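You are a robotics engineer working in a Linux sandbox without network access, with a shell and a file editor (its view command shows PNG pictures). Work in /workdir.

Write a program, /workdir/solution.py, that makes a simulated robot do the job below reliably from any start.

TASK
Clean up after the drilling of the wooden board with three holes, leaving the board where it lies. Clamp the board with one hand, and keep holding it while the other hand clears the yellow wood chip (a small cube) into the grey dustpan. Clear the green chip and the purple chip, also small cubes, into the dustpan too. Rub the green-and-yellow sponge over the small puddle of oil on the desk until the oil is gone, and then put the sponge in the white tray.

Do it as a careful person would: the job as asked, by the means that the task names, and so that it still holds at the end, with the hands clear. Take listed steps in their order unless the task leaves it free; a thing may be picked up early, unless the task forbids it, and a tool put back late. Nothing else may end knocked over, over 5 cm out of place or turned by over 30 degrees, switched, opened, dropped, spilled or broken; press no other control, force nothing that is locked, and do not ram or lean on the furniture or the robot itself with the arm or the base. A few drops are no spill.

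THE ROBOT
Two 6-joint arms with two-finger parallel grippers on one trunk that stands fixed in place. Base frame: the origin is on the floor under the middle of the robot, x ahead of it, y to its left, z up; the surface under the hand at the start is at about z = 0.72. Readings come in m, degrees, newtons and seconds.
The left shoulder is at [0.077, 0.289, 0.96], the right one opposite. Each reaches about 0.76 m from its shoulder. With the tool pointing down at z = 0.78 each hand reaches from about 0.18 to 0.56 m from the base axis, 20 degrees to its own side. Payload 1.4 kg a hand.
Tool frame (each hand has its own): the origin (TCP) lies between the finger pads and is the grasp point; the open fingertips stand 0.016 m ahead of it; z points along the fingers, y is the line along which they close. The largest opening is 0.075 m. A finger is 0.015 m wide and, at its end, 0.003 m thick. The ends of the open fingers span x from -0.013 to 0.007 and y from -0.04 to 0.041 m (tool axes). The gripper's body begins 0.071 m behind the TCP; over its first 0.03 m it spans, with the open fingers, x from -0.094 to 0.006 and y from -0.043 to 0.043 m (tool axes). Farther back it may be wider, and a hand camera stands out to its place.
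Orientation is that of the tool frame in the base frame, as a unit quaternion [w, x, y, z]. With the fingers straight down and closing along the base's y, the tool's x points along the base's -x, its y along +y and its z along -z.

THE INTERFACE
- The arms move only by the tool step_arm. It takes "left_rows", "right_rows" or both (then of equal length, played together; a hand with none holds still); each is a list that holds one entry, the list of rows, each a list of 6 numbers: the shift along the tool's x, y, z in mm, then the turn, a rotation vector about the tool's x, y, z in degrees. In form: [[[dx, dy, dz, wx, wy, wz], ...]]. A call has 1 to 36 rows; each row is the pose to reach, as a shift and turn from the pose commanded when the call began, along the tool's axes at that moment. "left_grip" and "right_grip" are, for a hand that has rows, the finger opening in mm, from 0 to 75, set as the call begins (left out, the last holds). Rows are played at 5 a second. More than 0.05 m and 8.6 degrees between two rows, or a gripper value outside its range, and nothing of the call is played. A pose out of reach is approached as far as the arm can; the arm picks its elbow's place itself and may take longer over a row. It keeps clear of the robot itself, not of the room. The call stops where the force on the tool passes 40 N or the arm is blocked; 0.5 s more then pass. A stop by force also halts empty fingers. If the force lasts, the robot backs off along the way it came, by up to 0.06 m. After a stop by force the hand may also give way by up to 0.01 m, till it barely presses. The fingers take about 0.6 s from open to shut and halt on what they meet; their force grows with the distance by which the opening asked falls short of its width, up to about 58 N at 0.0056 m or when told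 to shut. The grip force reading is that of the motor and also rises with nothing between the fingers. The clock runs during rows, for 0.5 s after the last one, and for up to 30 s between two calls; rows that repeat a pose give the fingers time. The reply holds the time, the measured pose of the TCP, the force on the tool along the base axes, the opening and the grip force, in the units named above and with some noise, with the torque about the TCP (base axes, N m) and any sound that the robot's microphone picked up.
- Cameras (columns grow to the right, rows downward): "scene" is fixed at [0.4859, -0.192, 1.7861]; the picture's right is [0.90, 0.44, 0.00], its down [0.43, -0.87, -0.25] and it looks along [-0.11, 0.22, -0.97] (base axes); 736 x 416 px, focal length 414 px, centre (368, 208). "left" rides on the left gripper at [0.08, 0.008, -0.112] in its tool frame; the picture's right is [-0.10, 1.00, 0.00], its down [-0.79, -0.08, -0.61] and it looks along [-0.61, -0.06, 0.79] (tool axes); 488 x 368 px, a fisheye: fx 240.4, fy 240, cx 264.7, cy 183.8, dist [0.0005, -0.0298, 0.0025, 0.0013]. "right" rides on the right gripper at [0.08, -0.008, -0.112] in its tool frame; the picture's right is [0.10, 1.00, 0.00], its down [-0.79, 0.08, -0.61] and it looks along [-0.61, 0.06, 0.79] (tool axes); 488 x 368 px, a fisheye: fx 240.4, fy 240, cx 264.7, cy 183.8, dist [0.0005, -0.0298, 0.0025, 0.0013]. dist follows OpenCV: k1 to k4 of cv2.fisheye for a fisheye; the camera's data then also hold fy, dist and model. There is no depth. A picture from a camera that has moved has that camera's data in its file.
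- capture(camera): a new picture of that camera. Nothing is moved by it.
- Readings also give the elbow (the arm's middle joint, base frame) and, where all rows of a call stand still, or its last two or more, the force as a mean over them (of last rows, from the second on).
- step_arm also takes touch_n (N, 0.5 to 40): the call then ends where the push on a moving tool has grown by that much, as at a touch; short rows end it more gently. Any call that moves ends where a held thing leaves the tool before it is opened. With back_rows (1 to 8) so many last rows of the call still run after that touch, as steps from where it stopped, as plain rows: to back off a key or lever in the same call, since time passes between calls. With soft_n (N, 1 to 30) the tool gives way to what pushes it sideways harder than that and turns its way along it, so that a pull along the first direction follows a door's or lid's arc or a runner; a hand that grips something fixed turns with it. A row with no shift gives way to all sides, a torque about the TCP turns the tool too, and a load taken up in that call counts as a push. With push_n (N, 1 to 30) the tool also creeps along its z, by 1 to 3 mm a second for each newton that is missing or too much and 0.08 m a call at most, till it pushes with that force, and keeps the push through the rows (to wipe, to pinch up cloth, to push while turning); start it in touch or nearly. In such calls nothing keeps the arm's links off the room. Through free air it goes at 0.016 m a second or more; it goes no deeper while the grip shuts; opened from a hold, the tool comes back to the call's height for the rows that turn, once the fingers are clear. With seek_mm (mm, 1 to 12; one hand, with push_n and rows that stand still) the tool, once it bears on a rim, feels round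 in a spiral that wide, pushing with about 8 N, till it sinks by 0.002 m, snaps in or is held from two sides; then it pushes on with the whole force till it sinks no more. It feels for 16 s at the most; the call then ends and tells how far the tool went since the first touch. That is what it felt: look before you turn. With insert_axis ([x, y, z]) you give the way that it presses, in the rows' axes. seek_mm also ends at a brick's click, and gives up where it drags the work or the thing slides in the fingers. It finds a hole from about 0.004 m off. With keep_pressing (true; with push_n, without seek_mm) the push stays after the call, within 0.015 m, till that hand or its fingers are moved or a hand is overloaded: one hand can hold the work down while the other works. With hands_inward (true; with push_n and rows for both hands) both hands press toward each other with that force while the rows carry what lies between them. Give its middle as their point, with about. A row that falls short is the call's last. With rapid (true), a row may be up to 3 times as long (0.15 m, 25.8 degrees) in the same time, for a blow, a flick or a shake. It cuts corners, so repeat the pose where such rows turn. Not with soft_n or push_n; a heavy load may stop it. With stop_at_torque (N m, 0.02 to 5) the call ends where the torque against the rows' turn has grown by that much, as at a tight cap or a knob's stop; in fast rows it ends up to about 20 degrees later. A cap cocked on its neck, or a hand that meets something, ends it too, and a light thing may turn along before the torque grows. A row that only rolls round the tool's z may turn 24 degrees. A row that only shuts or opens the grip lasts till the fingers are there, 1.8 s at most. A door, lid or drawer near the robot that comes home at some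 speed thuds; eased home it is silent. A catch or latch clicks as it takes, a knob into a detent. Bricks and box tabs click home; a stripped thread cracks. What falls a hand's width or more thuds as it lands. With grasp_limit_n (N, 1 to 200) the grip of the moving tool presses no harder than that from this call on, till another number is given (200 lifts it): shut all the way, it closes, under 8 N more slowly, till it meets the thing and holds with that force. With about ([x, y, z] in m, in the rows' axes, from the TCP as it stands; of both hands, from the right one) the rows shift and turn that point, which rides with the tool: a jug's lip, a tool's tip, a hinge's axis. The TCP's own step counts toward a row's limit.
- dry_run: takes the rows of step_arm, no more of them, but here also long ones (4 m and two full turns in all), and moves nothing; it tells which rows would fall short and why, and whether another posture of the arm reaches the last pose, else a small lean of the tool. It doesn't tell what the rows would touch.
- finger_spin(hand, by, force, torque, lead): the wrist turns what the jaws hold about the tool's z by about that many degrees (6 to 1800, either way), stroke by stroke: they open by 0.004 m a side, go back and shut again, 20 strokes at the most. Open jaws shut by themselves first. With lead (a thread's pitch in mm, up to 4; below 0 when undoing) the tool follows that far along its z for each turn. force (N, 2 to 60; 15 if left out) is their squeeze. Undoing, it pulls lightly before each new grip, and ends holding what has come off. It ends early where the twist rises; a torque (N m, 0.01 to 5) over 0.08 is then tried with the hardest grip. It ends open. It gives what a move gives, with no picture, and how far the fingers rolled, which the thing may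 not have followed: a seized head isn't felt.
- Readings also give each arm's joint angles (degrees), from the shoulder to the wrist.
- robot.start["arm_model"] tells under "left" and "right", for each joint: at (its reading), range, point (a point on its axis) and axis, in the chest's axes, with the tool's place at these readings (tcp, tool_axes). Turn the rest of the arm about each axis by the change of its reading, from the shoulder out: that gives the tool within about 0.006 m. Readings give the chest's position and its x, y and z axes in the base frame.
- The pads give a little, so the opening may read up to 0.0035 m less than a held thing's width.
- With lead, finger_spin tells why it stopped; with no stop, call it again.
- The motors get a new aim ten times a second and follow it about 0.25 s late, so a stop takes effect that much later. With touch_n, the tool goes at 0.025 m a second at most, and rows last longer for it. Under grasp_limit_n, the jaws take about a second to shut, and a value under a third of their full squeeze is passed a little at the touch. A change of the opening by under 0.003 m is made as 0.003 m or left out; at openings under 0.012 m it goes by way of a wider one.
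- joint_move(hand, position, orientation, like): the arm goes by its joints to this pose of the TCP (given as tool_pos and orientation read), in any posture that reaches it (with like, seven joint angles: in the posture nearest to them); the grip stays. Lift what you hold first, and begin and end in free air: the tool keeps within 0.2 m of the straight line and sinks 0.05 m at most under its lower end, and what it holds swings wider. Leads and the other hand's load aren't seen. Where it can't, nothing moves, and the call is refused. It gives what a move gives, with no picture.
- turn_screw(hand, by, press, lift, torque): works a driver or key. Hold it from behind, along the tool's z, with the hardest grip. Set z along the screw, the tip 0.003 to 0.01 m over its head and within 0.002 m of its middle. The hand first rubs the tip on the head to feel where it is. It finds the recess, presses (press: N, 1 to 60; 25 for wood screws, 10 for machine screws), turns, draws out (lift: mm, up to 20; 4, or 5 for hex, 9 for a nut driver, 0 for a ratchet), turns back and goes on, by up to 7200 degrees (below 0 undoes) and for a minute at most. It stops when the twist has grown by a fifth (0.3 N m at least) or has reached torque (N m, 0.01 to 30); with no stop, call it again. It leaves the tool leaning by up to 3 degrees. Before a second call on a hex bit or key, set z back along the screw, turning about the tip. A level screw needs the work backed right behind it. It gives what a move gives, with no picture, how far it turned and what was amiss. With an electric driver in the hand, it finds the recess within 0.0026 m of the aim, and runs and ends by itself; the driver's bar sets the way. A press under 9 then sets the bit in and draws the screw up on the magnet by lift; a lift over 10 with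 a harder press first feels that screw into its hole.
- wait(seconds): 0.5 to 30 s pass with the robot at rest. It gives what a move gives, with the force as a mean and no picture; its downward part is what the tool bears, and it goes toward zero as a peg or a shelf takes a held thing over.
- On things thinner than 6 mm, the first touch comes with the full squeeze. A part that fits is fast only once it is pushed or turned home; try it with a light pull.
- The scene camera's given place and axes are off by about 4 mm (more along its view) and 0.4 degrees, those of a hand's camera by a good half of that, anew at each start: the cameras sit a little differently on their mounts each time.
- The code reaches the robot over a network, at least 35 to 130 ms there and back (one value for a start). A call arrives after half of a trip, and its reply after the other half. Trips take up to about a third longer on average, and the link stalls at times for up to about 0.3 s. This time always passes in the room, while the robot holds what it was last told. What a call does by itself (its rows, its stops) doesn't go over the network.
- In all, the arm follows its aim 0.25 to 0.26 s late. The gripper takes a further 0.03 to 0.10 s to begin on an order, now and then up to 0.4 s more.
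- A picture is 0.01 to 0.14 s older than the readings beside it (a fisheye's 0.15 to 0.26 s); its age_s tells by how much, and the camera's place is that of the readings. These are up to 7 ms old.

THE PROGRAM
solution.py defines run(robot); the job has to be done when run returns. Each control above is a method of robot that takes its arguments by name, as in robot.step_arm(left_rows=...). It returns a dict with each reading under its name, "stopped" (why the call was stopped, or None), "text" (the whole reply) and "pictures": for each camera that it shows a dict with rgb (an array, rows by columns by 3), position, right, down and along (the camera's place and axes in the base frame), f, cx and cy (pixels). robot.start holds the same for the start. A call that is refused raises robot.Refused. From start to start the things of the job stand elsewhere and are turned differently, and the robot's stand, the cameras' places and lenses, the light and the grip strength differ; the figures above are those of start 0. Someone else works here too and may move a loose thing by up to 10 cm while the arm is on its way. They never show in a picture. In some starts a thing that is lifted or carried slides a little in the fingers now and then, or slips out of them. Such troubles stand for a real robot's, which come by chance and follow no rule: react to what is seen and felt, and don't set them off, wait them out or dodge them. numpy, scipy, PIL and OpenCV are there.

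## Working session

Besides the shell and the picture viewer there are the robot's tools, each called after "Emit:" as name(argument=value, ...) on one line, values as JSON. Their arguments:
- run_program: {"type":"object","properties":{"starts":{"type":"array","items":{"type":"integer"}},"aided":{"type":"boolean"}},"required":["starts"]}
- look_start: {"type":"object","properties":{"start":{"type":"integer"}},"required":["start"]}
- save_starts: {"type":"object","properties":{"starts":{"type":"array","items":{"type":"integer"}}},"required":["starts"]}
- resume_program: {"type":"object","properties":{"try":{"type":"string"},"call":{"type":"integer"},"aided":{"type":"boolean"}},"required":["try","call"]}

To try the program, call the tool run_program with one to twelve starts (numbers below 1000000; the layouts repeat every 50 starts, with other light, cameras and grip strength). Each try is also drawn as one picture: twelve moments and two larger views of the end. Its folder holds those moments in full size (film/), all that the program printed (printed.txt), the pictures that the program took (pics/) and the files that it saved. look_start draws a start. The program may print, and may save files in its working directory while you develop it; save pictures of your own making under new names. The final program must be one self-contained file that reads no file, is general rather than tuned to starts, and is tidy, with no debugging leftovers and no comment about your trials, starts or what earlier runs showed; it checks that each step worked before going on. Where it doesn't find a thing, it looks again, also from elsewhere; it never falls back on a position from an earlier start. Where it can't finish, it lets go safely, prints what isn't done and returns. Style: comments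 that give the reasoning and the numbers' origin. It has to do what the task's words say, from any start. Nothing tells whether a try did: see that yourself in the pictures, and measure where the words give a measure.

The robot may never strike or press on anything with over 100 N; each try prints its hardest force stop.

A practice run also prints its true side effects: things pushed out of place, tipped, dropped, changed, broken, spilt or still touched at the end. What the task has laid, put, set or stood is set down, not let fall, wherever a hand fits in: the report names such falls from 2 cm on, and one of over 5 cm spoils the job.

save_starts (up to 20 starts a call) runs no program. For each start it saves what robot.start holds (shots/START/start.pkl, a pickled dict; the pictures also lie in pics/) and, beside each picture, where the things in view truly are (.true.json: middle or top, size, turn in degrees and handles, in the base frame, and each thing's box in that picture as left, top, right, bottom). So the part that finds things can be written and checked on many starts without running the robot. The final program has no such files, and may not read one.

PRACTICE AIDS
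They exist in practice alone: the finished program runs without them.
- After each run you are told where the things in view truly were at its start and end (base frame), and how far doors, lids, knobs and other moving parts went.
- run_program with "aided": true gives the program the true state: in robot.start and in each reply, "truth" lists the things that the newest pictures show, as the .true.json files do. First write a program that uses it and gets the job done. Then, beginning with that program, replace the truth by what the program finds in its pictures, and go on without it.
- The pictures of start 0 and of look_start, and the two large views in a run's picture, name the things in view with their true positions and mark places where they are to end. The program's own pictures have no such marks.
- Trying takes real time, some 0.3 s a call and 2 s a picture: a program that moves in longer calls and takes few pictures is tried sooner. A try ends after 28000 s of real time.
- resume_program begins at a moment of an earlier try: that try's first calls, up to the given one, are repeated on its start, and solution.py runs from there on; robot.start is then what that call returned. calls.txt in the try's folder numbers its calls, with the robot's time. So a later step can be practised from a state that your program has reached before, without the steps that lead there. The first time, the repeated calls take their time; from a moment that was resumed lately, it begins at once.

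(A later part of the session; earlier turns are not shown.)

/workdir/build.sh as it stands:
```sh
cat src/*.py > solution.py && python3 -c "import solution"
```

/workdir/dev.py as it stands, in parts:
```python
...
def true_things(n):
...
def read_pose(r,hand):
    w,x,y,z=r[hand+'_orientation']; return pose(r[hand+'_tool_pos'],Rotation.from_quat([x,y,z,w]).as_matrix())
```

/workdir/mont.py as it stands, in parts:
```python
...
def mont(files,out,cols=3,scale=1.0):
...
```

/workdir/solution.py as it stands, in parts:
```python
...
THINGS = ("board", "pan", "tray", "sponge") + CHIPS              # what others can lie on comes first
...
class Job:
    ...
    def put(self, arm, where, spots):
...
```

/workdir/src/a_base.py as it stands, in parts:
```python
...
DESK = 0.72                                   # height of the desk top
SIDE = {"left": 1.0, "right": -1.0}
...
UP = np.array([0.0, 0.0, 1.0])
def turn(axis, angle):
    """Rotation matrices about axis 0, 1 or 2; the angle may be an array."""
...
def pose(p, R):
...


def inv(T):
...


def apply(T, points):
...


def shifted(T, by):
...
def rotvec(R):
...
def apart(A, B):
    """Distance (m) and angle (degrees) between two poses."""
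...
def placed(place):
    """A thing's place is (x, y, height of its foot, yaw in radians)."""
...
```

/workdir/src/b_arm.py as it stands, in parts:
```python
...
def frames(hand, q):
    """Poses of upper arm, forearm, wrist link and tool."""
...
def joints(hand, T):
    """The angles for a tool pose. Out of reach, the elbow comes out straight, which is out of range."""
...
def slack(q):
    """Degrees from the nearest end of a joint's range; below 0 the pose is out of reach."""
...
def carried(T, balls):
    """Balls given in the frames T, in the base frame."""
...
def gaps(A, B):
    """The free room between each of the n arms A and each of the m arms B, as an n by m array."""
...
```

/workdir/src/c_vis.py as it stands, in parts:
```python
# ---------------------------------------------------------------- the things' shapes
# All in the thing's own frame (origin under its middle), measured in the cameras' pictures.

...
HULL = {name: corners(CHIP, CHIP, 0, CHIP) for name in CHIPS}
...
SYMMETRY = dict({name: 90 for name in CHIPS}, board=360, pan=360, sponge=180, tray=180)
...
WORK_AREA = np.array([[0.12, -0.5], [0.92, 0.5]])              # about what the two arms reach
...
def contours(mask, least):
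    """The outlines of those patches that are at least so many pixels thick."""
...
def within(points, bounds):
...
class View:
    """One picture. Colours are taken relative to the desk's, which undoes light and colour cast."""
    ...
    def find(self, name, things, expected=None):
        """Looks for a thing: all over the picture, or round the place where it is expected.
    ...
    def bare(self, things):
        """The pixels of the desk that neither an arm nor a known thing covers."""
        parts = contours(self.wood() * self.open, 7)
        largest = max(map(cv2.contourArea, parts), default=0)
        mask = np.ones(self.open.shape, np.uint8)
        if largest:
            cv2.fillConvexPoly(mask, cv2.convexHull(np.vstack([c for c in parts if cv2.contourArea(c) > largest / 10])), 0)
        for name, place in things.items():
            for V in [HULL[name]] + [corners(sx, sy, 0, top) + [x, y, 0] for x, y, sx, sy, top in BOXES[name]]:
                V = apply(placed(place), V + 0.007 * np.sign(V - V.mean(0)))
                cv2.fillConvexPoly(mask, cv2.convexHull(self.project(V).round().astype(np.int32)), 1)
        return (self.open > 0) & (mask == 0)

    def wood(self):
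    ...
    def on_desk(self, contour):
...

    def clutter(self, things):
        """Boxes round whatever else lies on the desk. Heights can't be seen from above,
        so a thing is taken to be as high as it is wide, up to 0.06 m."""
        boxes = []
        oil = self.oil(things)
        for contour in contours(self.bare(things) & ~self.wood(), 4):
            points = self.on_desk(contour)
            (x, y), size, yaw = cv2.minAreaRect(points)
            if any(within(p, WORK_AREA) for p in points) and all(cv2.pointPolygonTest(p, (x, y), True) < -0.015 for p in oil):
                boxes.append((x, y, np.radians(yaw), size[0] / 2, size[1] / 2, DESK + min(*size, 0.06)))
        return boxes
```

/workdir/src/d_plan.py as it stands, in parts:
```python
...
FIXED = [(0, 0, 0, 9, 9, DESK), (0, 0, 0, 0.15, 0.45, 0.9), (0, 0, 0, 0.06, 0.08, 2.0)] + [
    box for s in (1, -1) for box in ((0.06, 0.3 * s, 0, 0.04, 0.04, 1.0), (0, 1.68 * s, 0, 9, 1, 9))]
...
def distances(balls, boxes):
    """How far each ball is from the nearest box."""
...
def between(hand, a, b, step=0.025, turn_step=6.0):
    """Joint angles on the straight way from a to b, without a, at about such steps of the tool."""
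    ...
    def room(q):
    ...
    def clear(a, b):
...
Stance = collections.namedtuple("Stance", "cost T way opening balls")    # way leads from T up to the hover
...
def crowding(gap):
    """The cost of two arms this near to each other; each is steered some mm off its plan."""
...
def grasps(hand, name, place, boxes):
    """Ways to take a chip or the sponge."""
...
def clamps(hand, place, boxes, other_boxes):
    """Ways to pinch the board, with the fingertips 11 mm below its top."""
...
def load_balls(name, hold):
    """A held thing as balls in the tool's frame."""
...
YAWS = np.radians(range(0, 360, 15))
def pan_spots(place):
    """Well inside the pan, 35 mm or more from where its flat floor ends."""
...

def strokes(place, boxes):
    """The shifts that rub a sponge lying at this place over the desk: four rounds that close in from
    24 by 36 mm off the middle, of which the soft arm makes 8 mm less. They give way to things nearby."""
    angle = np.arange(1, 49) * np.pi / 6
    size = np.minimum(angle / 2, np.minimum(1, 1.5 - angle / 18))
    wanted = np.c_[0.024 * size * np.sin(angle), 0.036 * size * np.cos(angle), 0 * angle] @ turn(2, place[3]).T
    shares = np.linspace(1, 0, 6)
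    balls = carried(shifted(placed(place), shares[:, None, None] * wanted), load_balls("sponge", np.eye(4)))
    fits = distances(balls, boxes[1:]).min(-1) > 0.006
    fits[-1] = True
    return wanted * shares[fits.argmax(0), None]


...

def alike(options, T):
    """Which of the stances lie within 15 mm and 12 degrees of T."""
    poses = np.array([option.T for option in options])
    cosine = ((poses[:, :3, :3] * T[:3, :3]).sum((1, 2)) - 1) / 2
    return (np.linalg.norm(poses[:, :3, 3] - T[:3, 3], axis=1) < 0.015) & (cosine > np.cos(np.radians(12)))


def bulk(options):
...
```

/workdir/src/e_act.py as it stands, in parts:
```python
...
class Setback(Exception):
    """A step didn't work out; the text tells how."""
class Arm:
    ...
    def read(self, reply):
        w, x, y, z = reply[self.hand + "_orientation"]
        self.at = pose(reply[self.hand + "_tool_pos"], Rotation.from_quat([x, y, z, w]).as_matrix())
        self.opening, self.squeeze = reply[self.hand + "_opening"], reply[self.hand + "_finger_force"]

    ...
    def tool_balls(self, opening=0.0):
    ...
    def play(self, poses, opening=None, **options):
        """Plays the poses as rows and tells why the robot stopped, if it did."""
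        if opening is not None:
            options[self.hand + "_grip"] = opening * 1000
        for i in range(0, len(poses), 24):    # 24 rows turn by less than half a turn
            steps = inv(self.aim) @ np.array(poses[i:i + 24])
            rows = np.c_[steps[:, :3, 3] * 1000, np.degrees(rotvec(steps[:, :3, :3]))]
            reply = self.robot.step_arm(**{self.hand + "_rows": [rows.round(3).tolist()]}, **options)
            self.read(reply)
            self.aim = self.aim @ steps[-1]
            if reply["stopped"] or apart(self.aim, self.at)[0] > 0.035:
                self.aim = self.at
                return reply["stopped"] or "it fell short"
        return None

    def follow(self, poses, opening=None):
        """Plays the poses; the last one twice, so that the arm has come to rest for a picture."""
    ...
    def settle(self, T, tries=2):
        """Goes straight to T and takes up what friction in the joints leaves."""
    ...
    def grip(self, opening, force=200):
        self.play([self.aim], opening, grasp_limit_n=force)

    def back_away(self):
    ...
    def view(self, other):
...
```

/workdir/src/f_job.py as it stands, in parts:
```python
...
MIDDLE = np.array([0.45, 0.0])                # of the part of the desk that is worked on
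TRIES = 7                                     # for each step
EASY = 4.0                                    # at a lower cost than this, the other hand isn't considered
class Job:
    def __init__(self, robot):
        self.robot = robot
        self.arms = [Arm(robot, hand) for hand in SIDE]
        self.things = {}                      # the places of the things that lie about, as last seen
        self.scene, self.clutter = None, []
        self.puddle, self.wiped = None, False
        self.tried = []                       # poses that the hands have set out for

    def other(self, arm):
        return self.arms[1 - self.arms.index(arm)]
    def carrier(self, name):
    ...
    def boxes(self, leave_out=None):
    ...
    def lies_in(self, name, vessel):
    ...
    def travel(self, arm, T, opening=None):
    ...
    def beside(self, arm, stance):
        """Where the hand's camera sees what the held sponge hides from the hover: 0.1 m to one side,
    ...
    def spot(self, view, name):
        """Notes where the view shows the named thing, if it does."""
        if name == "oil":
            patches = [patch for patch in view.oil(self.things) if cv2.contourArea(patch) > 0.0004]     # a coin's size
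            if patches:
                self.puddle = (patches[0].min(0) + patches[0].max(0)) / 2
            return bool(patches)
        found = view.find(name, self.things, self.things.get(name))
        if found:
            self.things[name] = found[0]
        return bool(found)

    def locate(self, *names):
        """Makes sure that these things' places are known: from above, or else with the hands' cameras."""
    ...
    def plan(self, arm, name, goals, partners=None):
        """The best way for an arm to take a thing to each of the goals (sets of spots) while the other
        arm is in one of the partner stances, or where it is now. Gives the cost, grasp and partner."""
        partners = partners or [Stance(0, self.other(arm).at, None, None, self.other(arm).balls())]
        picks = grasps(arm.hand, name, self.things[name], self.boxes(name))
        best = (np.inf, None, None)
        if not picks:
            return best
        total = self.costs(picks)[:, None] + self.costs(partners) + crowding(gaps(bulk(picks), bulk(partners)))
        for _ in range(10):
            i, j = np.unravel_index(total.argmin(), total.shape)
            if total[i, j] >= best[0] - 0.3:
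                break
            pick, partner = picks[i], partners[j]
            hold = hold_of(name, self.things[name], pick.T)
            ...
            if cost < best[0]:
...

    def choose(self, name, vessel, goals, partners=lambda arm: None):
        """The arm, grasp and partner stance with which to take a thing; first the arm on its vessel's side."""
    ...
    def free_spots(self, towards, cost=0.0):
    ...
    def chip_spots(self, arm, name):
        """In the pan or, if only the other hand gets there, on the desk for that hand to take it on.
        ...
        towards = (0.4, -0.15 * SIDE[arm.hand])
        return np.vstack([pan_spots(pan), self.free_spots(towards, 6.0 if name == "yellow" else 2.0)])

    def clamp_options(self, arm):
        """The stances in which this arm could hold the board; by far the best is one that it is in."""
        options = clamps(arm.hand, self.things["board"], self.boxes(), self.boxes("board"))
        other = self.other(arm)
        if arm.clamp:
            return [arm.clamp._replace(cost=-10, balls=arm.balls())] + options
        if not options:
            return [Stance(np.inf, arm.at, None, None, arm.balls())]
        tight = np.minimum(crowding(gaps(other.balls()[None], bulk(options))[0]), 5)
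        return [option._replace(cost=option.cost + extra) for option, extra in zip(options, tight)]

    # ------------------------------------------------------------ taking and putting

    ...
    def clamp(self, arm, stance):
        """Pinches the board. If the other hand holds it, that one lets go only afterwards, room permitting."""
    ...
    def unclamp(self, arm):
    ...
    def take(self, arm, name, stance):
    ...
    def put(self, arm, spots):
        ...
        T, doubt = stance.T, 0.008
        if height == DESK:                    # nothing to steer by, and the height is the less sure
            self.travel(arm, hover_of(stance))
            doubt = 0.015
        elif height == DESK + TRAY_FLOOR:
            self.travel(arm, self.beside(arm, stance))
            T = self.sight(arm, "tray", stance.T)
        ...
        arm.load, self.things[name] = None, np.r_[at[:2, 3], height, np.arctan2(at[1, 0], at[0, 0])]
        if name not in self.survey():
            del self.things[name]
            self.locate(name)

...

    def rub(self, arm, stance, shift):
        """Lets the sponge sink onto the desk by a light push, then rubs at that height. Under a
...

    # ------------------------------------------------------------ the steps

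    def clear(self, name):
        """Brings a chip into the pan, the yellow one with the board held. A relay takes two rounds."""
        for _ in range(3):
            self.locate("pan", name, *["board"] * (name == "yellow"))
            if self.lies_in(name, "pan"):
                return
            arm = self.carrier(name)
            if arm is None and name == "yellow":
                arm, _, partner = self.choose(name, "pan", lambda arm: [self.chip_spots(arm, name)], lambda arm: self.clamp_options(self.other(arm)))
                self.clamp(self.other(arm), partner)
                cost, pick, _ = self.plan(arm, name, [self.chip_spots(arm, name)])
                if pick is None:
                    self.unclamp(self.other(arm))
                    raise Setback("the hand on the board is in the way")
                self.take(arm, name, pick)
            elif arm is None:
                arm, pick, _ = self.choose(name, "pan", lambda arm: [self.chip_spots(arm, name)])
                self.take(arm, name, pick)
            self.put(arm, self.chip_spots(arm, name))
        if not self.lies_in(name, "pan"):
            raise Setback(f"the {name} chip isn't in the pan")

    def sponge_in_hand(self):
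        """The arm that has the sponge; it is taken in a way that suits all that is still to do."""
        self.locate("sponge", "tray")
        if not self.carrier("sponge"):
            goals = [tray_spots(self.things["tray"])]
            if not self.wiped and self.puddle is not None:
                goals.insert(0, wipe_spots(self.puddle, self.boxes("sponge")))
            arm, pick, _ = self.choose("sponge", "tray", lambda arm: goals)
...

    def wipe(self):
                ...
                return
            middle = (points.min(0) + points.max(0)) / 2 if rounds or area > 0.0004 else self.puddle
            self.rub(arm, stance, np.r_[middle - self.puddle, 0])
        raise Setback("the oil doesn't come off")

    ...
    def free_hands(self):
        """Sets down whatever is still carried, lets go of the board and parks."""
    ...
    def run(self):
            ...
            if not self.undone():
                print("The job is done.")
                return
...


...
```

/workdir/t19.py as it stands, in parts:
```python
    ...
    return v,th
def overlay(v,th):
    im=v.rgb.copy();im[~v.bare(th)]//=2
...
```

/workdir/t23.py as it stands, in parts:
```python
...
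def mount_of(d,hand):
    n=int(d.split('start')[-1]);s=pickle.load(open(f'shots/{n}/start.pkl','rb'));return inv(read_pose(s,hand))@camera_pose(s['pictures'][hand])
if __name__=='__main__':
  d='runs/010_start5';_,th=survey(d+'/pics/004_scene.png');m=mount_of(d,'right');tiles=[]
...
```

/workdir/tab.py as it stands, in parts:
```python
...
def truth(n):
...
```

```bash
cd /workdir && cat > ed.py <<'E'
def sub(f,a,b):
    f='/workdir/src/'+{'a':'a_base','b':'b_arm','c':'c_vis','d':'d_plan','e':'e_act','f':'f_job'}[f]+'.py'
    s=open(f).read(); assert s.count(a)==1,(f,a,s.count(a)); open(f,'w').write(s.replace(a,b))
def block(f,a,b,new):
    f='/workdir/src/'+{'a':'a_base','b':'b_arm','c':'c_vis','d':'d_plan','e':'e_act','f':'f_job'}[f]+'.py'
    s=open(f).read(); assert s.count(a)==1,(a,s.count(a)); i=s.index(a); j=s.index(b,i+1) if b else len(s); open(f,'w').write(s[:i]+new+s[j:])
E
python3 - <<'E'
from ed import *
block('d','def strokes(place, boxes):','def alike(','''def strokes(yaw, balls, boxes, aside=(0, 0)):
    """The shifts that rub a sponge over the desk: four rounds that close in from 24 by 36 mm off their
    middle, of which the soft arm makes 8 mm less. They are cut short where the balls would touch something."""
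    angle = np.arange(1, 49) * np.pi / 6
    rise = np.minimum(angle / 2, 1)[:, None]
    size = np.minimum(1, 1.5 - angle / 24)
    wanted = rise * (np.c_[0.024 * size * np.sin(angle), 0.036 * size * np.cos(angle), 0 * angle] @ turn(2, yaw).T + [*aside, 0])
    shares = np.linspace(1, 0, 11)
    moved = balls + np.pad(shares[:, None, None] * wanted, ((0, 0), (0, 0), (0, 1)))[:, :, None]
    fits = distances(moved, boxes[1:]).min(-1) > 0.006
    fits[-1] = True
    return wanted * shares[fits.argmax(0), None]


def wipe_spots(middle, boxes):
    """The sponge on the oil, turned any way; cheaper where the strokes have more room."""
    spots = []
    for yaw in YAWS:
        balls = load_balls("sponge", placed([*middle, DESK, yaw]))
        there, anywhere = (np.linalg.norm(strokes(yaw, balls, b), axis=1).sum() for b in (boxes, FIXED))
        spots.append([*middle, DESK, yaw, 10 * (1 - there / anywhere)])
    return np.array(spots)


''')
block('f','    def rub(self','    # ------------------------------------------------------------ the steps','''    def rub(self, arm, stance, error, aside):
        """Lets the sponge sink onto the desk by a light push, then rubs at that height: under a lasting
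        push it would sink to the fingertips and drag. The hand reads off by error; aside is where to rub."""
        T = shifted(stance.T, [*error, 0])
        self.travel(arm, shifted(T, stance.way))
        arm.hover = shifted(T, stance.way)
        arm.settle(shifted(T, 0.008 * UP))
        arm.play([arm.aim] * 10, push_n=2, insert_axis=(-arm.aim[2, :3]).tolist())
        arm.aim = arm.at
        at = stance.T @ arm.hold
        shifts = strokes(np.arctan2(at[1, 0], at[0, 0]), carried(stance.T, arm.tool_balls()), self.boxes(), aside)
        arm.follow([T for shift in shifted(arm.aim, shifts) for T in [shift]])
        arm.back_away()

'''.replace("[T for shift in shifted(arm.aim, shifts) for T in [shift]]","shifted(arm.aim, shifts)"))
sub('f','''            middle = (points.min(0) + points.max(0)) / 2 if rounds or area > 0.0004 else self.puddle
            self.rub(arm, stance, np.r_[middle - self.puddle, 0])
''','''            off = (points.min(0) + points.max(0)) / 2 - self.puddle if len(points) else np.zeros(2)
            if rounds == 0:
                error = off if area > PUDDLE else np.zeros(2)
            self.rub(arm, stance, error, off - error if rounds else (0, 0))
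''')
sub('f',"if cv2.contourArea(patch) > 0.0004]     # a coin's size","if cv2.contourArea(patch) > PUDDLE]")
sub('f','''TRIES = 7 ''','''PUDDLE = 0.0005                               # the least area of one: a third of what they measure
TRIES = 7 ''')
sub('f','''        partners = partners or [Stance(0, self.other(arm).at, None, None, self.other(arm).balls())]
''','''        if partners is None:
            partners = [Stance(0, self.other(arm).at, None, None, self.other(arm).balls())]
''')
sub('f','''        if not picks:
            return best''','''        if not picks or not partners:
            return best''')
block('f','    def clamp_options(self','    # ------------------------------------------------------------ taking','''    def clamp_options(self, arm):
        """The stances in which this arm could hold the board; one that it is in saves letting go."""
        options = clamps(arm.hand, self.things["board"], self.boxes(), self.boxes("board"))
        if arm.clamp:
            return [arm.clamp._replace(cost=0, balls=arm.balls())] + [option._replace(cost=option.cost + 6) for option in options]
        tight = np.minimum(crowding(gaps(self.other(arm).balls()[None], bulk(options))[0]), 5) if options else []
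        return [option._replace(cost=option.cost + extra) for option, extra in zip(options, tight)]

''')
sub('f','''        return np.vstack([pan_spots(pan), self.free_spots(towards, 6.0 if name == "yellow" else 2.0)])''','''        cost = (6 if name == "yellow" else 2) + 10 * self.set_down.count(name)
        return np.vstack([pan_spots(pan), self.free_spots(towards, cost)])''')
sub('f','''        self.tried = []                       # poses that the hands have set out for
''','''        self.tried = []                       # poses that the hands have set out for
        self.set_down = []                    # names of the things put on the desk meanwhile
''')
sub('f','''        if name not in self.survey():
            del self.things[name]
''','''        if height == DESK:
            self.set_down.append(name)
        if name not in self.survey():
            del self.things[name]
''')
block('f','    def clear(self, name):','    def sponge_in_hand','''    def clear(self, name):
        """Brings a chip into the pan, the yellow one with the board held. A relay takes two rounds."""
        def goals(arm):
            return [self.chip_spots(arm, name)]

        for _ in range(3):
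            self.locate("pan", name, *["board"] * (name == "yellow"))
            if self.lies_in(name, "pan"):
                return
            arm = self.carrier(name)
            if arm is None and name == "yellow":
                arm, _, partner = self.choose(name, "pan", goals, lambda arm: self.clamp_options(self.other(arm)))
                self.clamp(self.other(arm), partner)
                pick = self.plan(arm, name, goals(arm))[1]       # anew, for the clamp as it has turned out
                if pick is None:
                    self.unclamp(self.other(arm))
                    raise Setback("the hand on the board is in the way")
                self.take(arm, name, pick)
            elif arm is None:
                arm, pick, _ = self.choose(name, "pan", goals)
                self.take(arm, name, pick)
            elif name == "yellow" and not self.other(arm).clamp:
                self.put(arm, self.free_spots(arm.at[:2, 3]))    # the board has got away: begin again
                continue
            self.put(arm, *goals(arm))
        if not self.lies_in(name, "pan"):
            raise Setback(f"the {name} chip isn't in the pan")

''')
E
cat > src/z_dev.py <<'E'


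# ---- DEV ONLY: logging wrappers
import time as _time
_LOG = open("log.txt", "w", buffering=1)
_print = print


def note(*a):
    _print(*a, file=_LOG)


def print(*a):
    _print(*a)
    note("##", *a)


def _pl(p):
    return "(%.3f %.3f %.3f %.0f)" % (*p[:3], np.degrees(p[3]))


def _desc(T):
    R = T[:3, :3]; y = R[:, 1]; h = np.degrees(np.arctan2(-y[0], y[1])); M = turn(2, -np.radians(h)) @ R
    return "%s h%+.0f l%.0f c%.0f" % (T[:3, 3].round(3), h, np.degrees(np.arctan2(M[0, 2], -M[2, 2])), np.degrees(np.arcsin(y[2])))


class _Robot:
    def __init__(self, robot):
        self.r, self.start, self.Refused, self.n, self.last = robot, robot.start, robot.Refused, 0, robot.start

    def __getattr__(self, name):
        def call(**k):
            self.n += 1
            out = getattr(self.r, name)(**k)
            if name != "capture":
                self.last = out
            else:
                note(f"  [{self.n}] capture {k['camera']}")
            return out
        return call


def _wrap(cls, name, after=None, before=None):
    f = getattr(cls, name)

    def g(self, *a, **k):
        if before:
            before(self, *a, **k)
        t = _time.process_time()
        out = f(self, *a, **k)
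        self._dt = _time.process_time() - t
        if after:
            after(self, out, *a, **k)
        return out
    setattr(cls, name, g)


def _play(arm, out, poses, opening=None, **o):
    r, h = arm.robot.last, arm.hand
    note(f"  [{arm.robot.n}] {r['clock']:.1f} {h[0]} n{len(poses)} at {np.round(arm.at[:3, 3], 3)} e {((arm.at - poses[-1])[:3, 3] * 1000).round(1)} {apart(arm.at, poses[-1])[1]:.1f} "
         f"F {np.round(r[h + '_wrist_force'], 0)} o {arm.opening * 1000:.1f} g {arm.squeeze} {[k for k in o if k != 'insert_axis'] or ''} {(out or '')[:110]}")


def _find(view, out, name, things, expected=None):
    if view.tool is not None:
        if out is None:
            note("sight", name, "NONE", getattr(view, "_share", None))
        elif expected is not None:
            d = out[0] - expected; per = SYMMETRY[name]
            note("sight", name, (d[:3] * 1000).round(1), "%.1f" % ((np.degrees(d[3]) + per / 2) % per - per / 2), "dz %.1f" % ((out[1] @ inv(view.T) @ view.tool - view.tool)[2, 3] * 1000),
                 "tilt", np.degrees(rotvec(out[1][:3, :3] @ view.T[:3, :3].T)).round(1)[:2], "share %.2f" % view._share)


_wrap(Arm, "play", _play)
_wrap(View, "fit", lambda v, out, *a: setattr(v, "_share", out[0]))
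_wrap(View, "find", _find)
_wrap(Job, "survey", lambda j, out: note("survey", " ".join(k[:3] + _pl(v) for k, v in j.things.items()), "unseen", set(THINGS) - set(out), "oil", j.puddle, "clutter", len(j.clutter)))
_wrap(Job, "plan", lambda j, out, arm, name, *a: note("plan", arm.hand, name, "%.1f" % out[0], "%.1fs" % j._dt, out[1] and ("pick %.1f %s" % (out[1].cost, _desc(out[1].T))),
      out[2] and "partner %.1f %s gap %.0f" % (out[2].cost, _desc(out[2].T), 1000 * gaps(out[1].balls[None], out[2].balls[None])[0, 0])))
_wrap(Job, "approach", lambda j, out, arm, name, st: note("arrived", name))
_wrap(Job, "put", None, lambda j, arm, spots: note("put", arm.hand, arm.load))
_wrap(Job, "oil_left", lambda j, out, *a: note("oil", len(out[0]), "area %.0f" % (out[1] * 1e6), len(out[0]) and ((out[0].min(0) - j.puddle).round(3), (out[0].max(0) - j.puddle).round(3))))


def run(robot):
    Job(_Robot(robot)).run()
E
cat > mock.py <<'E'
"""Kinematic dry run of the job's logic on the saved layouts."""
import sys,os,io
for f in ('a_base','b_arm','c_vis','d_plan','e_act','f_job'): exec(open(f'src/{f}.py').read())
exec(open('dev.py').read())
def _desc(T):
    R = T[:3, :3]; y = R[:, 1]; h = np.degrees(np.arctan2(-y[0], y[1])); M = turn(2, -np.radians(h)) @ R
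    return "h%+.0f l%.0f" % (h, np.degrees(np.arctan2(M[0, 2], -M[2, 2])))
class Fake:
    class Refused(Exception): pass
    def __init__(s,n):
        s.start=pickle.load(open(f'shots/{n}/start.pkl','rb'));s.T={h:read_pose(s.start,h) for h in SIDE};s.o={h:.075 for h in SIDE};s.g={h:0 for h in SIDE};s.t=0;s.calls=0
    def reply(s):
        r={'stopped':None}
        for h in SIDE:
            x,y,z,w=Rotation.from_matrix(s.T[h][:3,:3]).as_quat();r.update({h+'_tool_pos':s.T[h][:3,3],h+'_orientation':[w,x,y,z],h+'_opening':s.o[h],h+'_finger_force':s.g[h]})
        return r
    def wait(s,seconds): return s.reply()
    def capture(s,camera): return {'pictures':s.start['pictures']}
    def step_arm(s,**k):
        s.calls+=1
        for h in SIDE:
            if h+'_rows' in k:
                rows=np.array(k[h+'_rows'][0]);P=s.T[h]@pose(rows[:,:3]/1000,Rotation.from_rotvec(np.radians(rows[:,3:])).as_matrix());s.t+=len(P)/5+.5
                for A,B in zip([s.T[h]]+list(P),P):
                    d,a=apart(A,B)
                    if d>.05 or a>8.6: raise s.Refused(f'row {d} {a}')
                if slack(joints(h,P)).min()<-1: s.notes.append(f'reach{slack(joints(h,P)).min():.0f}')
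                s.T[h]=P[-1]
                if h+'_grip' in k:
                    g=k[h+'_grip']/1000;s.o[h]=g if g else .03;s.g[h]=10 if k.get('grasp_limit_n',200)<100 else 0
        return s.reply()
class MJob(Job):
    def spot(s,view,name):
        if name=='oil':
            if not Job.spot(s,view,name): s.puddle=np.array([.33,-.08])
            return True
        if name not in s.things: s.things[name]=s.truth[name]
        return True
    def survey(s):
        out=Job.survey(s)
        if not hasattr(s,'first'):
            s.first=View(s.robot.start['pictures']['scene'],s.b0);th=dict(s.things)
            for k in th:
                f=s.first.find(k,th,th[k])
                if f: th[k]=f[0]
            s.cl=s.first.clutter(th);s.puddle=None;keep=s.things;s.things=th;s.spot(s.first,'oil');s.things=keep
        s.scene,s.clutter=s.first,s.cl
        if CLEAN: s.scene.bare=lambda th,v=s.scene:View.bare(v,th)
        return out
    def sight(s,arm,name,T,needed=True): return T
    def oil_left(s,arm,stance):
        s.travel(arm,s.beside(arm,stance));s.n=getattr(s,'n',0)+1
        return (np.array([s.puddle]),.001) if s.n==1 else (np.zeros((0,2)),0)
    def plan(s,arm,name,goals,partners=None):
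        t=time.time();o=Job.plan(s,arm,name,goals,partners)
        if partners is not None or name!='yellow': s.robot.notes.append(f"{arm.hand[0]}:{name[:3]} {o[0]:.1f}"+(f" {_desc(o[1].T)}" if o[0]>3 and o[1] else '')+(f" gap{1000*gaps(o[1].balls[None],o[2].balls[None])[0,0]:.0f}" if partners and o[1] else '')+(f' {time.time()-t:.0f}s' if time.time()-t>8 else ''))
        return o
CLEAN=False
if __name__=='__main__':
  _p=print
  for n in [int(a) for a in sys.argv[1:]] or range(50):
    r=Fake(n);r.notes=[];j=MJob(r);j.truth=true_things(n);j.b0=np.vstack([a.balls() for a in j.arms]);t=time.time()
    print=lambda *a:r.notes.append(' '.join(a)[:70])
    j.run()
    _p(n,' | '.join(r.notes).replace('The job is done.','ok'),j.set_down or '',f'{time.time()-t:.0f}s',flush=True)
E
sh build.sh; export OMP_NUM_THREADS=1 OPENBLAS_NUM_THREADS=1; (python3 mock.py 0 1 2 3 30 > v/m1.txt 2>&1 &  python3 mock.py 44 22 13 12 > v/m2.txt 2>&1; wait); cat v/m1.txt v/m2.txt
```

```text
0 l:yel 2.7 gap40 | l:gre 0.7 | l:pur 0.9 | r:spo 1.8 | ok  3s
Traceback (most recent call last):
  File "<string>", line 425, in attempt
  File "<string>", line 358, in clear
  File "<string>", line 297, in put
  File "/workdir/mock.py", line 40, in survey
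    out=Job.survey(s)
  File "<string>", line 71, in survey
  File "<string>", line 55, in park
  File "<string>", line 50, in travel
  File "<string>", line 56, in follow
  File "<string>", line 46, in play
  File "/workdir/mock.py", line 26, in step_arm
    if d>.05 or a>8.6: raise s.Refused(f'row {d} {a}')
                       ^^^^^^^^^^^^^^^^^^^^^^^^^^^^^^^
Fake.Refused: row 0.09846341171216853 4.930259019564793

During handling of the above exception, another exception occurred:

Traceback (most recent call last):
  File "/workdir/mock.py", line 64, in <module>
    j.run()
    ~~~~~^^
  File "<string>", line 437, in run
  File "<string>", line 427, in attempt
  File "/workdir/mock.py", line 63, in <lambda>
    print=lambda *a:r.notes.append(' '.join(a)[:70])
                                   ~~~~~~~~^^^
TypeError: sequence item 1: expected str instance, Refused found
Traceback (most recent call last):
  File "<string>", line 425, in attempt
  File "<string>", line 353, in clear
  File "<string>", line 190, in choose
Setback: no hand has a way to take the green to the pan

During handling of the above exception, another exception occurred:

Traceback (most recent call last):
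  File "/workdir/mock.py", line 64, in <module>
    j.run()
    ~~~~~^^
  File "<string>", line 437, in run
  File "<string>", line 427, in attempt
  File "/workdir/mock.py", line 63, in <lambda>
    print=lambda *a:r.notes.append(' '.join(a)[:70])
                                   ~~~~~~~~^^^
TypeError: sequence item 1: expected str instance, Setback found
```

```bash
cd /workdir && sed -i "s/' '.join(a)\[:70\]/' '.join(map(str,a))[:70]/" mock.py && export OMP_NUM_THREADS=1 OPENBLAS_NUM_THREADS=1; python3 mock.py 44 | cut -c1-600; python3 - <<'E'
exec(open('mock.py').read().split("if __name__")[0])
r=Fake(1);r.notes=[];j=MJob(r);j.truth=true_things(1);j.b0=np.vstack([a.balls() for a in j.arms])
_r=route
def route(hand,s,g,*a):
    p=_r(hand,s,g,*a); global last; last=(hand,p); return p
try:
    j.survey(); j.clear('yellow'); j.free_hands(); j.clear('green'); j.clear('purple')
except Exception as e:
    print(e, np.degrees(np.array(last[1])))
    p=last[1]
    for a,b in zip(p,p[1:]):
        T=frames(last[0],between(last[0],a,b))[3]; print(T[:,:3,3])
    print(j.arms[0].aim, r.T['left'])
E
```

```text
44 l:yel inf | r:yel 8.4 h-55 l5 gap59 | l:yel 6.6 h-150 l-10 gap27 | r:yel 19.1 h+120 l25 gap61 | l:gre inf | r:gre inf | Setback: no hand has a way to take the green to the pan | l:gre inf | r:gre inf | Setback: no hand has a way to take the green to the pan | l:gre inf | r:gre inf | Setback: no hand has a way to take the green to the pan | l:gre inf | r:gre inf | Setback: no hand has a way to take the green to the pan | l:gre inf | r:gre inf | Setback: no hand has a way to take the green to the pan | l:gre inf | r:gre inf | Setback: no hand has a way to take the green to the pan | l:gre inf
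row 0.09846341171216853 4.930259019564793 [[  5.531  42.062  65.428  71.303  18.091 -85.454]
 [ 36.362   8.688  95.225  76.087   0.     16.362]]
[[0.49  0.366 0.903]
 [0.472 0.379 0.912]
 [0.454 0.391 0.92 ]
 [0.435 0.402 0.928]
 [0.416 0.413 0.936]
 [0.397 0.422 0.944]
 [0.378 0.432 0.951]
 [0.359 0.44  0.957]
 [0.341 0.448 0.963]
 [0.322 0.454 0.969]
 [0.304 0.46  0.973]
 [0.287 0.466 0.977]
 [0.27  0.47  0.98 ]]
[[-0.012 -1.055 -0.003  0.507]
 [-1.151 -0.011  0.312  0.345]
 [-0.346 -0.006 -1.305  0.833]
 [ 0.     0.     0.     1.   ]] [[ 0.    -1.     0.     0.507]
 [-0.966 -0.     0.259  0.345]
 [-0.259 -0.    -0.966  0.825]
 [ 0.     0.     0.     1.   ]]
```

```bash
cd /workdir && python3 - <<'E'
from ed import *
sub('e','''            steps = inv(self.aim) @ np.array(poses[i:i + 24])
''','''            part = np.array(poses[i:i + 24])
            steps = inv(self.aim) @ part
''')
sub('e','self.aim = self.aim @ steps[-1]','self.aim = part[-1]')
E
export OMP_NUM_THREADS=1 OPENBLAS_NUM_THREADS=1; (python3 mock.py $(seq 0 2 49) > v/m1.txt 2>&1 &  python3 mock.py $(seq 1 2 49) > v/m2.txt 2>&1; wait); cat v/m1.txt v/m2.txt | sort -n | cut -c1-230
```

```text
0 l:yel 2.7 gap40 | l:gre 0.7 | l:pur 0.9 | r:spo 1.8 | ok  4s
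1 l:yel 0.7 gap59 | l:gre 0.7 | l:pur 1.1 | r:spo 1.6 | ok  5s
2 l:yel 7.4 h-13 l55 gap21 | r:yel 7.2 h+17 l40 gap62 | l:yel inf | r:yel 17.3 h+30 l20 gap68 | l:yel inf | r:yel 27.4 h+60 l35 gap63 | Setback: the yellow chip isn't in the pan | l:yel inf | r:yel 37.3 h-0 l20 gap66 | l:yel 1.4 g
3 l:yel 11.1 h-104 l60 gap19 | r:yel 8.4 h+61 l35 gap58 | l:yel 1.0 gap65 | l:gre 4.5 h+13 l-20 | r:gre 6.3 h+13 l-15 | l:pur 3.2 h-42 l45 | r:spo 1.3 | ok ['yellow'] 13s
4 l:yel 1.6 gap63 | l:gre 0.7 | l:pur 0.8 | r:spo 1.4 | ok  3s
5 l:yel 0.7 gap59 | l:gre 0.7 | l:pur 1.2 | r:spo 1.3 | ok  5s
6 l:yel 9.2 h-47 l60 gap17 | r:yel 8.4 h+28 l40 gap58 | l:yel 1.5 gap107 | l:gre 0.7 | l:pur 0.8 | r:spo inf | l:spo inf | Setback: no hand has a way to take the sponge to the tray | r:spo inf | l:spo inf | Setback: no hand has a 
7 l:yel 2.1 gap58 | l:gre 0.7 | l:pur 0.8 | r:spo 1.4 | ok  3s
8 l:yel 1.2 gap59 | l:gre 1.1 | l:pur 0.9 | r:spo inf | l:spo inf | Setback: no hand has a way to take the sponge to the tray | r:spo inf | l:spo inf | Setback: no hand has a way to take the sponge to the tray | r:spo inf | l:spo 
9 l:yel 0.7 gap58 | l:gre 0.7 | l:pur 2.7 | r:spo 3.0 h+47 l5 | ok  5s
10 l:yel 0.7 gap59 | l:gre 0.7 | l:pur 3.4 h-60 l45 | r:spo 1.9 | ok  6s
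11 l:yel 1.2 gap60 | l:gre inf | r:gre inf | Setback: no hand has a way to take the green to the pan | l:gre inf | r:gre inf | Setback: no hand has a way to take the green to the pan | l:gre inf | r:gre inf | Setback: no hand has 
12 l:yel 9.7 h-84 l55 gap18 | r:yel 7.8 h+81 l50 gap48 | l:yel 7.5 h-30 l45 gap57 | r:yel 19.5 h+60 l40 gap61 | l:gre 0.6 | l:pur 4.7 h-32 l50 | r:pur 3.6 h+13 l40 | l:pur 1.2 | r:spo 1.3 | ok ['yellow', 'purple'] 10s
13 l:yel 1.0 gap54 | l:gre 0.7 | l:pur inf | r:pur 9.0 h+40 l55 | l:pur 0.8 | r:spo 2.3 | ok ['purple'] 5s
14 l:yel 0.7 gap59 | l:gre 0.8 | l:pur 0.8 | r:spo 1.7 | ok  5s
15 l:yel 0.7 gap59 | l:gre 0.7 | l:pur 0.8 | r:spo 1.8 | ok  5s
16 l:yel 0.8 gap55 | l:gre 0.7 | l:pur 3.9 h-55 l50 | r:spo 6.5 h+90 l5 | l:spo 12.7 h-90 l45 | ok  5s
17 l:yel 4.1 h+45 l-15 gap36 | r:yel inf | l:gre inf | r:gre inf | Setback: no hand has a way to take the green to the pan | l:gre inf | r:gre inf | Setback: no hand has a way to take the green to the pan | l:gre inf | r:gre inf |
18 l:yel 1.9 gap60 | l:gre 0.7 | l:pur 0.9 | r:spo inf | l:spo inf | Setback: no hand has a way to take the sponge to the tray | r:spo inf | l:spo inf | Setback: no hand has a way to take the sponge to the tray | r:spo inf | l:spo
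19 l:yel 1.1 gap57 | l:gre 0.8 | l:pur 4.5 h-20 l50 | r:pur 2.9 | l:pur 0.9 | r:spo 1.3 | ok ['purple'] 4s
20 l:yel 3.4 h-25 l55 gap52 | l:gre 1.0 | l:pur 2.9 | r:spo 3.2 h-76 l20 | ok  5s
21 l:yel 0.7 gap59 | l:gre 0.7 | l:pur 0.8 | r:spo 1.4 | ok  5s
22 l:yel 12.4 h-47 l65 gap41 | r:yel 11.4 h+58 l55 gap36 | l:yel inf | r:yel 20.6 h+60 l30 gap47 | l:yel 4.4 h-120 l25 gap61 | r:yel 30.9 h+60 l45 gap52 | l:gre 0.7 | l:pur 3.5 h+19 l50 | r:spo inf | l:spo inf | Setback: no hand h
23 l:yel 1.5 gap47 | l:gre 0.7 | l:pur 0.7 | r:spo 1.3 | ok  5s
24 l:yel 1.2 gap64 | l:gre 0.7 | l:pur 3.5 h-27 l45 | r:spo 1.4 | ok  3s
25 l:yel 7.7 h-39 l60 gap31 | r:yel inf | l:gre 0.6 | l:pur 5.0 h-2 l50 | r:pur 2.9 | l:pur 1.3 | r:spo inf | l:spo inf | Setback: no hand has a way to take the sponge to the tray | r:spo inf | l:spo inf | Setback: no hand has a w
26 l:yel 1.7 gap53 | l:gre 0.6 | l:pur 1.2 | r:spo 1.3 | ok  4s
27 l:yel 6.1 h-46 l45 gap53 | r:yel 16.5 h+44 l50 gap21 | l:gre 0.6 | l:pur 9.0 h-41 l55 | r:pur inf | r:spo 1.4 | ok  4s
28 l:yel inf | r:yel 8.3 h-57 l25 gap56 | l:yel 10.7 h-90 l50 gap18 | r:yel 19.9 h-0 l35 gap47 | l:gre 2.0 | l:pur 3.2 h-43 l45 | r:spo 7.4 h-8 l5 | l:spo inf | ok ['yellow'] 11s
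29 l:yel 1.5 gap60 | l:gre 5.6 h-11 l-15 | r:gre 8.3 h-11 l-10 | l:pur 4.6 h-78 l45 | r:pur 3.2 h+27 l15 | l:pur 0.8 | r:spo inf | l:spo inf | Setback: no hand has a way to take the sponge to the tray | r:spo inf | l:spo inf | Set
30 l:yel inf | r:yel 8.9 h-43 l15 gap59 | l:yel 5.2 h-30 l50 gap39 | r:yel 20.1 h-30 l30 gap76 | l:gre 0.8 | l:pur inf | r:pur 3.9 h+36 l45 | l:pur 0.8 | r:spo inf | l:spo inf | Setback: no hand has a way to take the sponge to the
31 l:yel 3.6 h-34 l55 gap42 | l:gre 0.7 | l:pur 0.9 | r:spo 1.3 | ok  3s
32 l:yel 1.6 gap55 | l:gre 0.7 | l:pur 2.8 | r:spo 1.4 | ok  4s
33 l:yel 1.8 gap63 | l:gre 0.8 | l:pur 2.7 | r:spo 1.4 | ok  3s
34 l:yel 1.0 gap60 | l:gre 0.9 | l:pur 1.1 | r:spo inf | l:spo inf | Setback: no hand has a way to take the sponge to the tray | r:spo inf | l:spo inf | Setback: no hand has a way to take the sponge to the tray | r:spo inf | l:spo
35 l:yel 7.7 h+3 l60 gap24 | r:yel 7.1 h+48 l35 gap58 | l:yel 1.4 gap111 | l:gre 0.7 | l:pur 0.8 | r:spo 1.3 | ok ['yellow'] 16s
36 l:yel 1.6 gap64 | l:gre 0.7 | l:pur 4.3 h-19 l45 | r:pur 6.5 h+11 l40 | r:spo 1.4 | ok  4s
37 l:yel 4.0 h-39 l60 gap41 | r:yel inf | l:gre 0.7 | l:pur 0.8 | r:spo 1.4 | ok  3s
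38 l:yel 1.2 gap59 | l:gre 0.7 | l:pur 1.9 | r:spo 1.4 | ok  3s
39 l:yel 8.5 h+3 l60 gap20 | r:yel 7.0 h+48 l35 gap58 | l:yel 3.7 h-30 l35 gap30 | l:gre 0.7 | l:pur 5.9 h-19 l50 | r:pur 6.2 h+26 l50 | r:spo 3.3 h+27 l5 | ok ['yellow'] 10s
40 l:yel 9.4 h-97 l30 gap25 | r:yel 6.8 h-37 l5 gap59 | l:yel 2.2 gap53 | l:gre 0.7 | l:pur 1.1 | r:spo 1.6 | ok ['yellow'] 12s
41 l:yel 1.5 gap52 | l:gre 0.7 | l:pur 0.8 | r:spo inf | l:spo inf | Setback: no hand has a way to take the sponge to the tray | r:spo inf | l:spo inf | Setback: no hand has a way to take the sponge to the tray | r:spo inf | l:spo
42 l:yel 0.7 gap59 | l:gre inf | r:gre inf | Setback: no hand has a way to take the green to the pan | l:gre inf | r:gre inf | Setback: no hand has a way to take the green to the pan | l:gre inf | r:gre inf | Setback: no hand has 
43 l:yel 2.3 gap66 | l:gre 0.6 | l:pur 8.0 h-18 l55 | r:pur inf | r:spo 1.4 | ok  4s
44 l:yel inf | r:yel 8.4 h-55 l5 gap59 | l:yel 6.6 h-150 l-10 gap27 | r:yel 19.1 h+120 l25 gap61 | l:gre inf | r:gre inf | Setback: no hand has a way to take the green to the pan | l:gre inf | r:gre inf | Setback: no hand has a wa
45 l:yel 2.6 gap58 | l:gre 0.6 | l:pur 1.6 | r:spo inf | l:spo inf | Setback: no hand has a way to take the sponge to the tray | r:spo inf | l:spo inf | Setback: no hand has a way to take the sponge to the tray | r:spo inf | l:spo
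46 l:yel 1.2 gap62 | l:gre 1.8 | l:pur 2.0 | r:spo 1.3 | ok  5s
47 l:yel 0.7 gap59 | l:gre 0.8 | l:pur 1.3 | r:spo inf | l:spo inf | Setback: no hand has a way to take the sponge to the tray | r:spo inf | l:spo inf | Setback: no hand has a way to take the sponge to the tray | r:spo inf | l:spo
48 l:yel 2.0 gap57 | l:gre 8.5 h-2 l-20 | r:gre 10.5 h-2 l-20 | l:pur 1.5 | r:spo inf | l:spo inf | Setback: no hand has a way to take the sponge to the tray | r:spo inf | l:spo inf | Setback: no hand has a way to take the sponge 
49 l:yel 3.8 h-38 l55 gap37 | l:gre 0.7 | l:pur 7.5 h-24 l50 | r:pur 3.8 h+21 l35 | l:pur 1.1 | r:spo 1.3 | ok ['purple'] 4s
```

```bash
cd /workdir && cat > t24.py <<'E'
exec(open('mock.py').read().split("if __name__")[0])
from PIL import Image
exec('def overlay'+open('t19.py').read().split('def overlay')[1].split('if __name__')[0])
ims=[]
for n in map(int,sys.argv[1:]):
    r=Fake(n);r.notes=[];j=MJob(r);j.truth=true_things(n);j.b0=np.vstack([a.balls() for a in j.arms]);j.survey()
    th=dict(j.things)
    for k in th:
        f=j.first.find(k,th,th[k])
        if f: th[k]=f[0]
    ims.append(overlay(j.first,th)[60:,180:620]); print(n,j.puddle,len(grasps('left','green',j.things['green'],j.boxes('green'))),len(grasps('right','sponge',j.things['sponge'],j.boxes('sponge'))),j.things['green'],j.things['sponge'],j.things['tray'])
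mont(ims,'v/a.png',3)
E
python3 t24.py 6 8 18 11 17 42
```

```text
6 [ 0.35  -0.081] 500 0 [0.45  0.034 0.72  2.182] [ 0.487 -0.327  0.72  -0.017] [ 0.332 -0.264  0.72   1.344]
8 [ 0.295 -0.029] 500 16 [0.274 0.07  0.72  2.094] [ 0.418 -0.277  0.72   1.341] [ 0.276 -0.191  0.72   0.   ]
18 [ 0.33 -0.08] 500 9 [ 0.451  0.071  0.72  -2.129] [ 0.573 -0.185  0.72   0.852] [ 0.332 -0.19   0.72  -0.454]
11 [ 0.405 -0.131] 0 3 [ 0.325 -0.022  0.72  -2.059] [ 0.521 -0.275  0.72   1.288] [ 0.387 -0.338  0.72  -1.78 ]
17 [ 0.302 -0.033] 0 7 [0.228 0.031 0.72  0.105] [ 0.526 -0.14   0.72   1.132] [ 0.291 -0.239  0.72   1.396]
42 [ 0.358 -0.084] 0 10 [ 0.326  0.044  0.72  -2.356] [ 0.557 -0.248  0.72   2.487] [ 0.324 -0.288  0.72   1.728]
```

View /workdir/v/a.png

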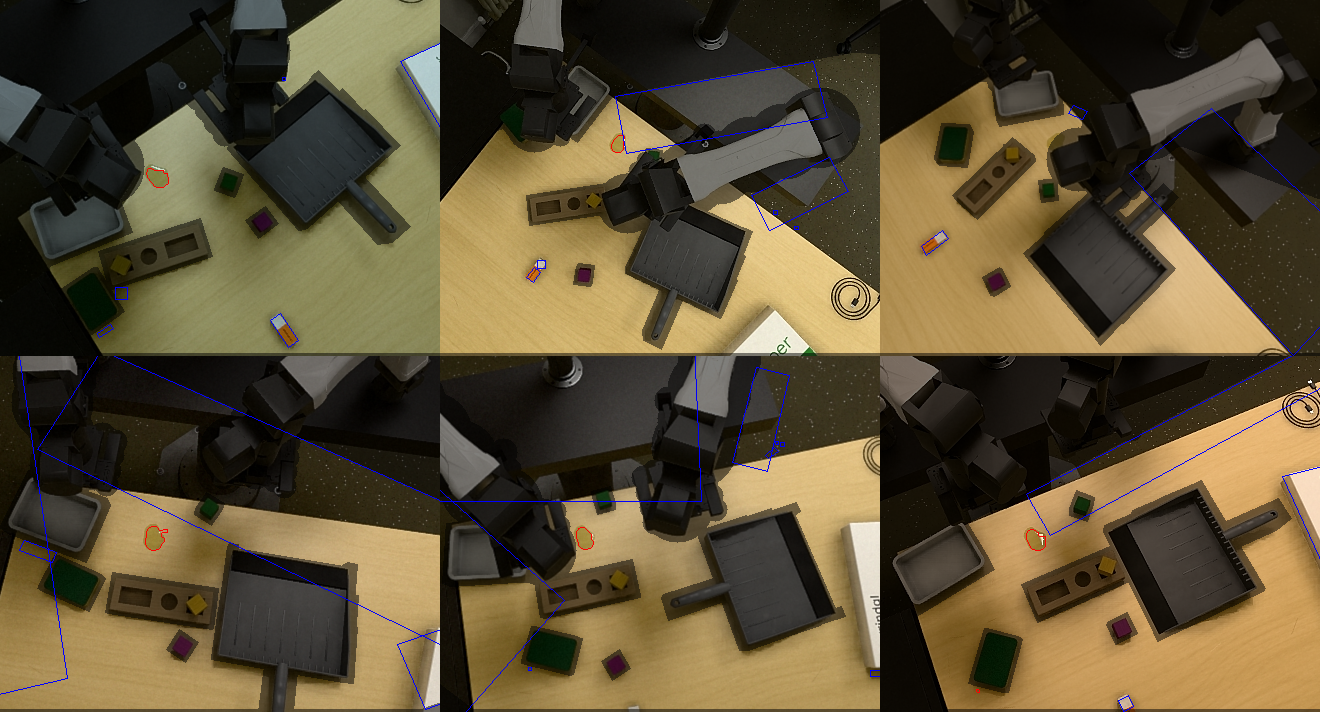

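```bash
cd /workdir && python3 - <<'E'
from ed import *
sub('c','''        parts = contours(self.wood() * self.open, 7)
''','''        parts = contours((self.wood() & (self.light > -0.5)) * self.open, 7)      # the floor is brown too, but darker
''')
block('c','    def clutter(self, things):',None,'''    def clutter(self, things):
        """Boxes round whatever else lies on the desk, which is neither wood, shade nor oil. Heights can't
        be seen from above, so a thing is taken to be as high as it is wide, up to 0.06 m."""
        foreign = self.pale | (np.abs(self.red - 0.08) > 0.3) | (self.blue < -1.1) | (self.light < -1.5)
        oil = self.oil(things)
        known = np.array([place[:2] for place in things.values()]).reshape(-1, 2)
        boxes = []
        for contour in contours(self.bare(things) & foreign, 4):
            points = self.on_desk(contour)
            (x, y), size, yaw = cv2.minAreaRect(points)
            covers = np.abs((known - (x, y)) @ turn(2, np.radians(yaw))[:2, :2]) < np.array(size) / 2 + 0.02
            if (any(within(p, WORK_AREA) for p in points) and not covers.all(1).any()
                    and all(cv2.pointPolygonTest(patch, (x, y), True) < -0.015 for patch in oil)):
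                boxes.append((x, y, np.radians(yaw), size[0] / 2, size[1] / 2, DESK + min(*size, 0.06)))
        return boxes
''')
E
cat > t25.py <<'E'
exec(open('mock.py').read().split("if __name__")[0])
for n in range(50):
    r=Fake(n);r.notes=[];j=MJob(r);j.truth=true_things(n);j.b0=np.vstack([a.balls() for a in j.arms]);j.survey()
    P=np.vstack([apply(placed(p),HULL[k]) for k,p in j.things.items()]+[[*j.puddle,0]]);B=np.c_[P[:,:2],0*P[:,0]+DESK,0*P[:,0]]
    print(n,' '.join(f"({b[0]:.2f},{b[1]:.2f} {b[3]*2000:.0f}x{b[4]*2000:.0f} d{distances(B,[b]).min()*1000:.0f})" for b in j.clutter if distances(B,[b]).min()<0.07),end='; ')
E
python3 t25.py
```

```text
0 ; 1 ; 2 ; 3 (0.62,0.60 224x311 d67); 4 ; 5 ; 6 ; 7 ; 8 ; 9 (0.68,-0.05 20x21 d46); 10 ; 11 ; 12 (0.76,-0.05 33x20 d69) (0.73,-0.05 22x23 d43) (0.48,0.06 35x18 d8); 13 (0.77,-0.10 20x33 d57) (0.74,-0.09 22x22 d44); 14 ; 15 (0.34,0.02 14x17 d2) (0.59,0.04 22x15 d35) (0.58,0.01 13x8 d13); 16 ; 17 ; 18 ; 19 ; 20 (0.69,-0.04 22x23 d30); 21 (0.50,0.51 86x181 d58); 22 (0.59,0.52 114x241 d21); 23 ; 24 (0.74,-0.05 22x23 d65); 25 (0.81,-0.10 27x19 d52) (0.77,-0.10 25x22 d23); 26 (0.72,-0.05 21x24 d66); 27 ; 28 ; 29 ; 30 (0.40,-0.07 36x26 d43); 31 ; 32 ; 33 (0.79,-0.00 22x62 d69); 34 ; 35 ; 36 (0.72,-0.05 23x22 d56); 37 (0.74,-0.06 23x19 d51); 38 ; 39 (0.77,-0.05 31x20 d59) (0.74,-0.05 25x23 d31); 40 ; 41 (0.67,0.00 20x20 d69); 42 ; 43 (0.80,-0.04 61x24 d63); 44 ; 45 ; 46 (0.68,-0.10 21x24 d34) (0.71,-0.10 31x19 d54); 47 ; 48 ; 49 (0.74,-0.10 24x20 d63); 
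```

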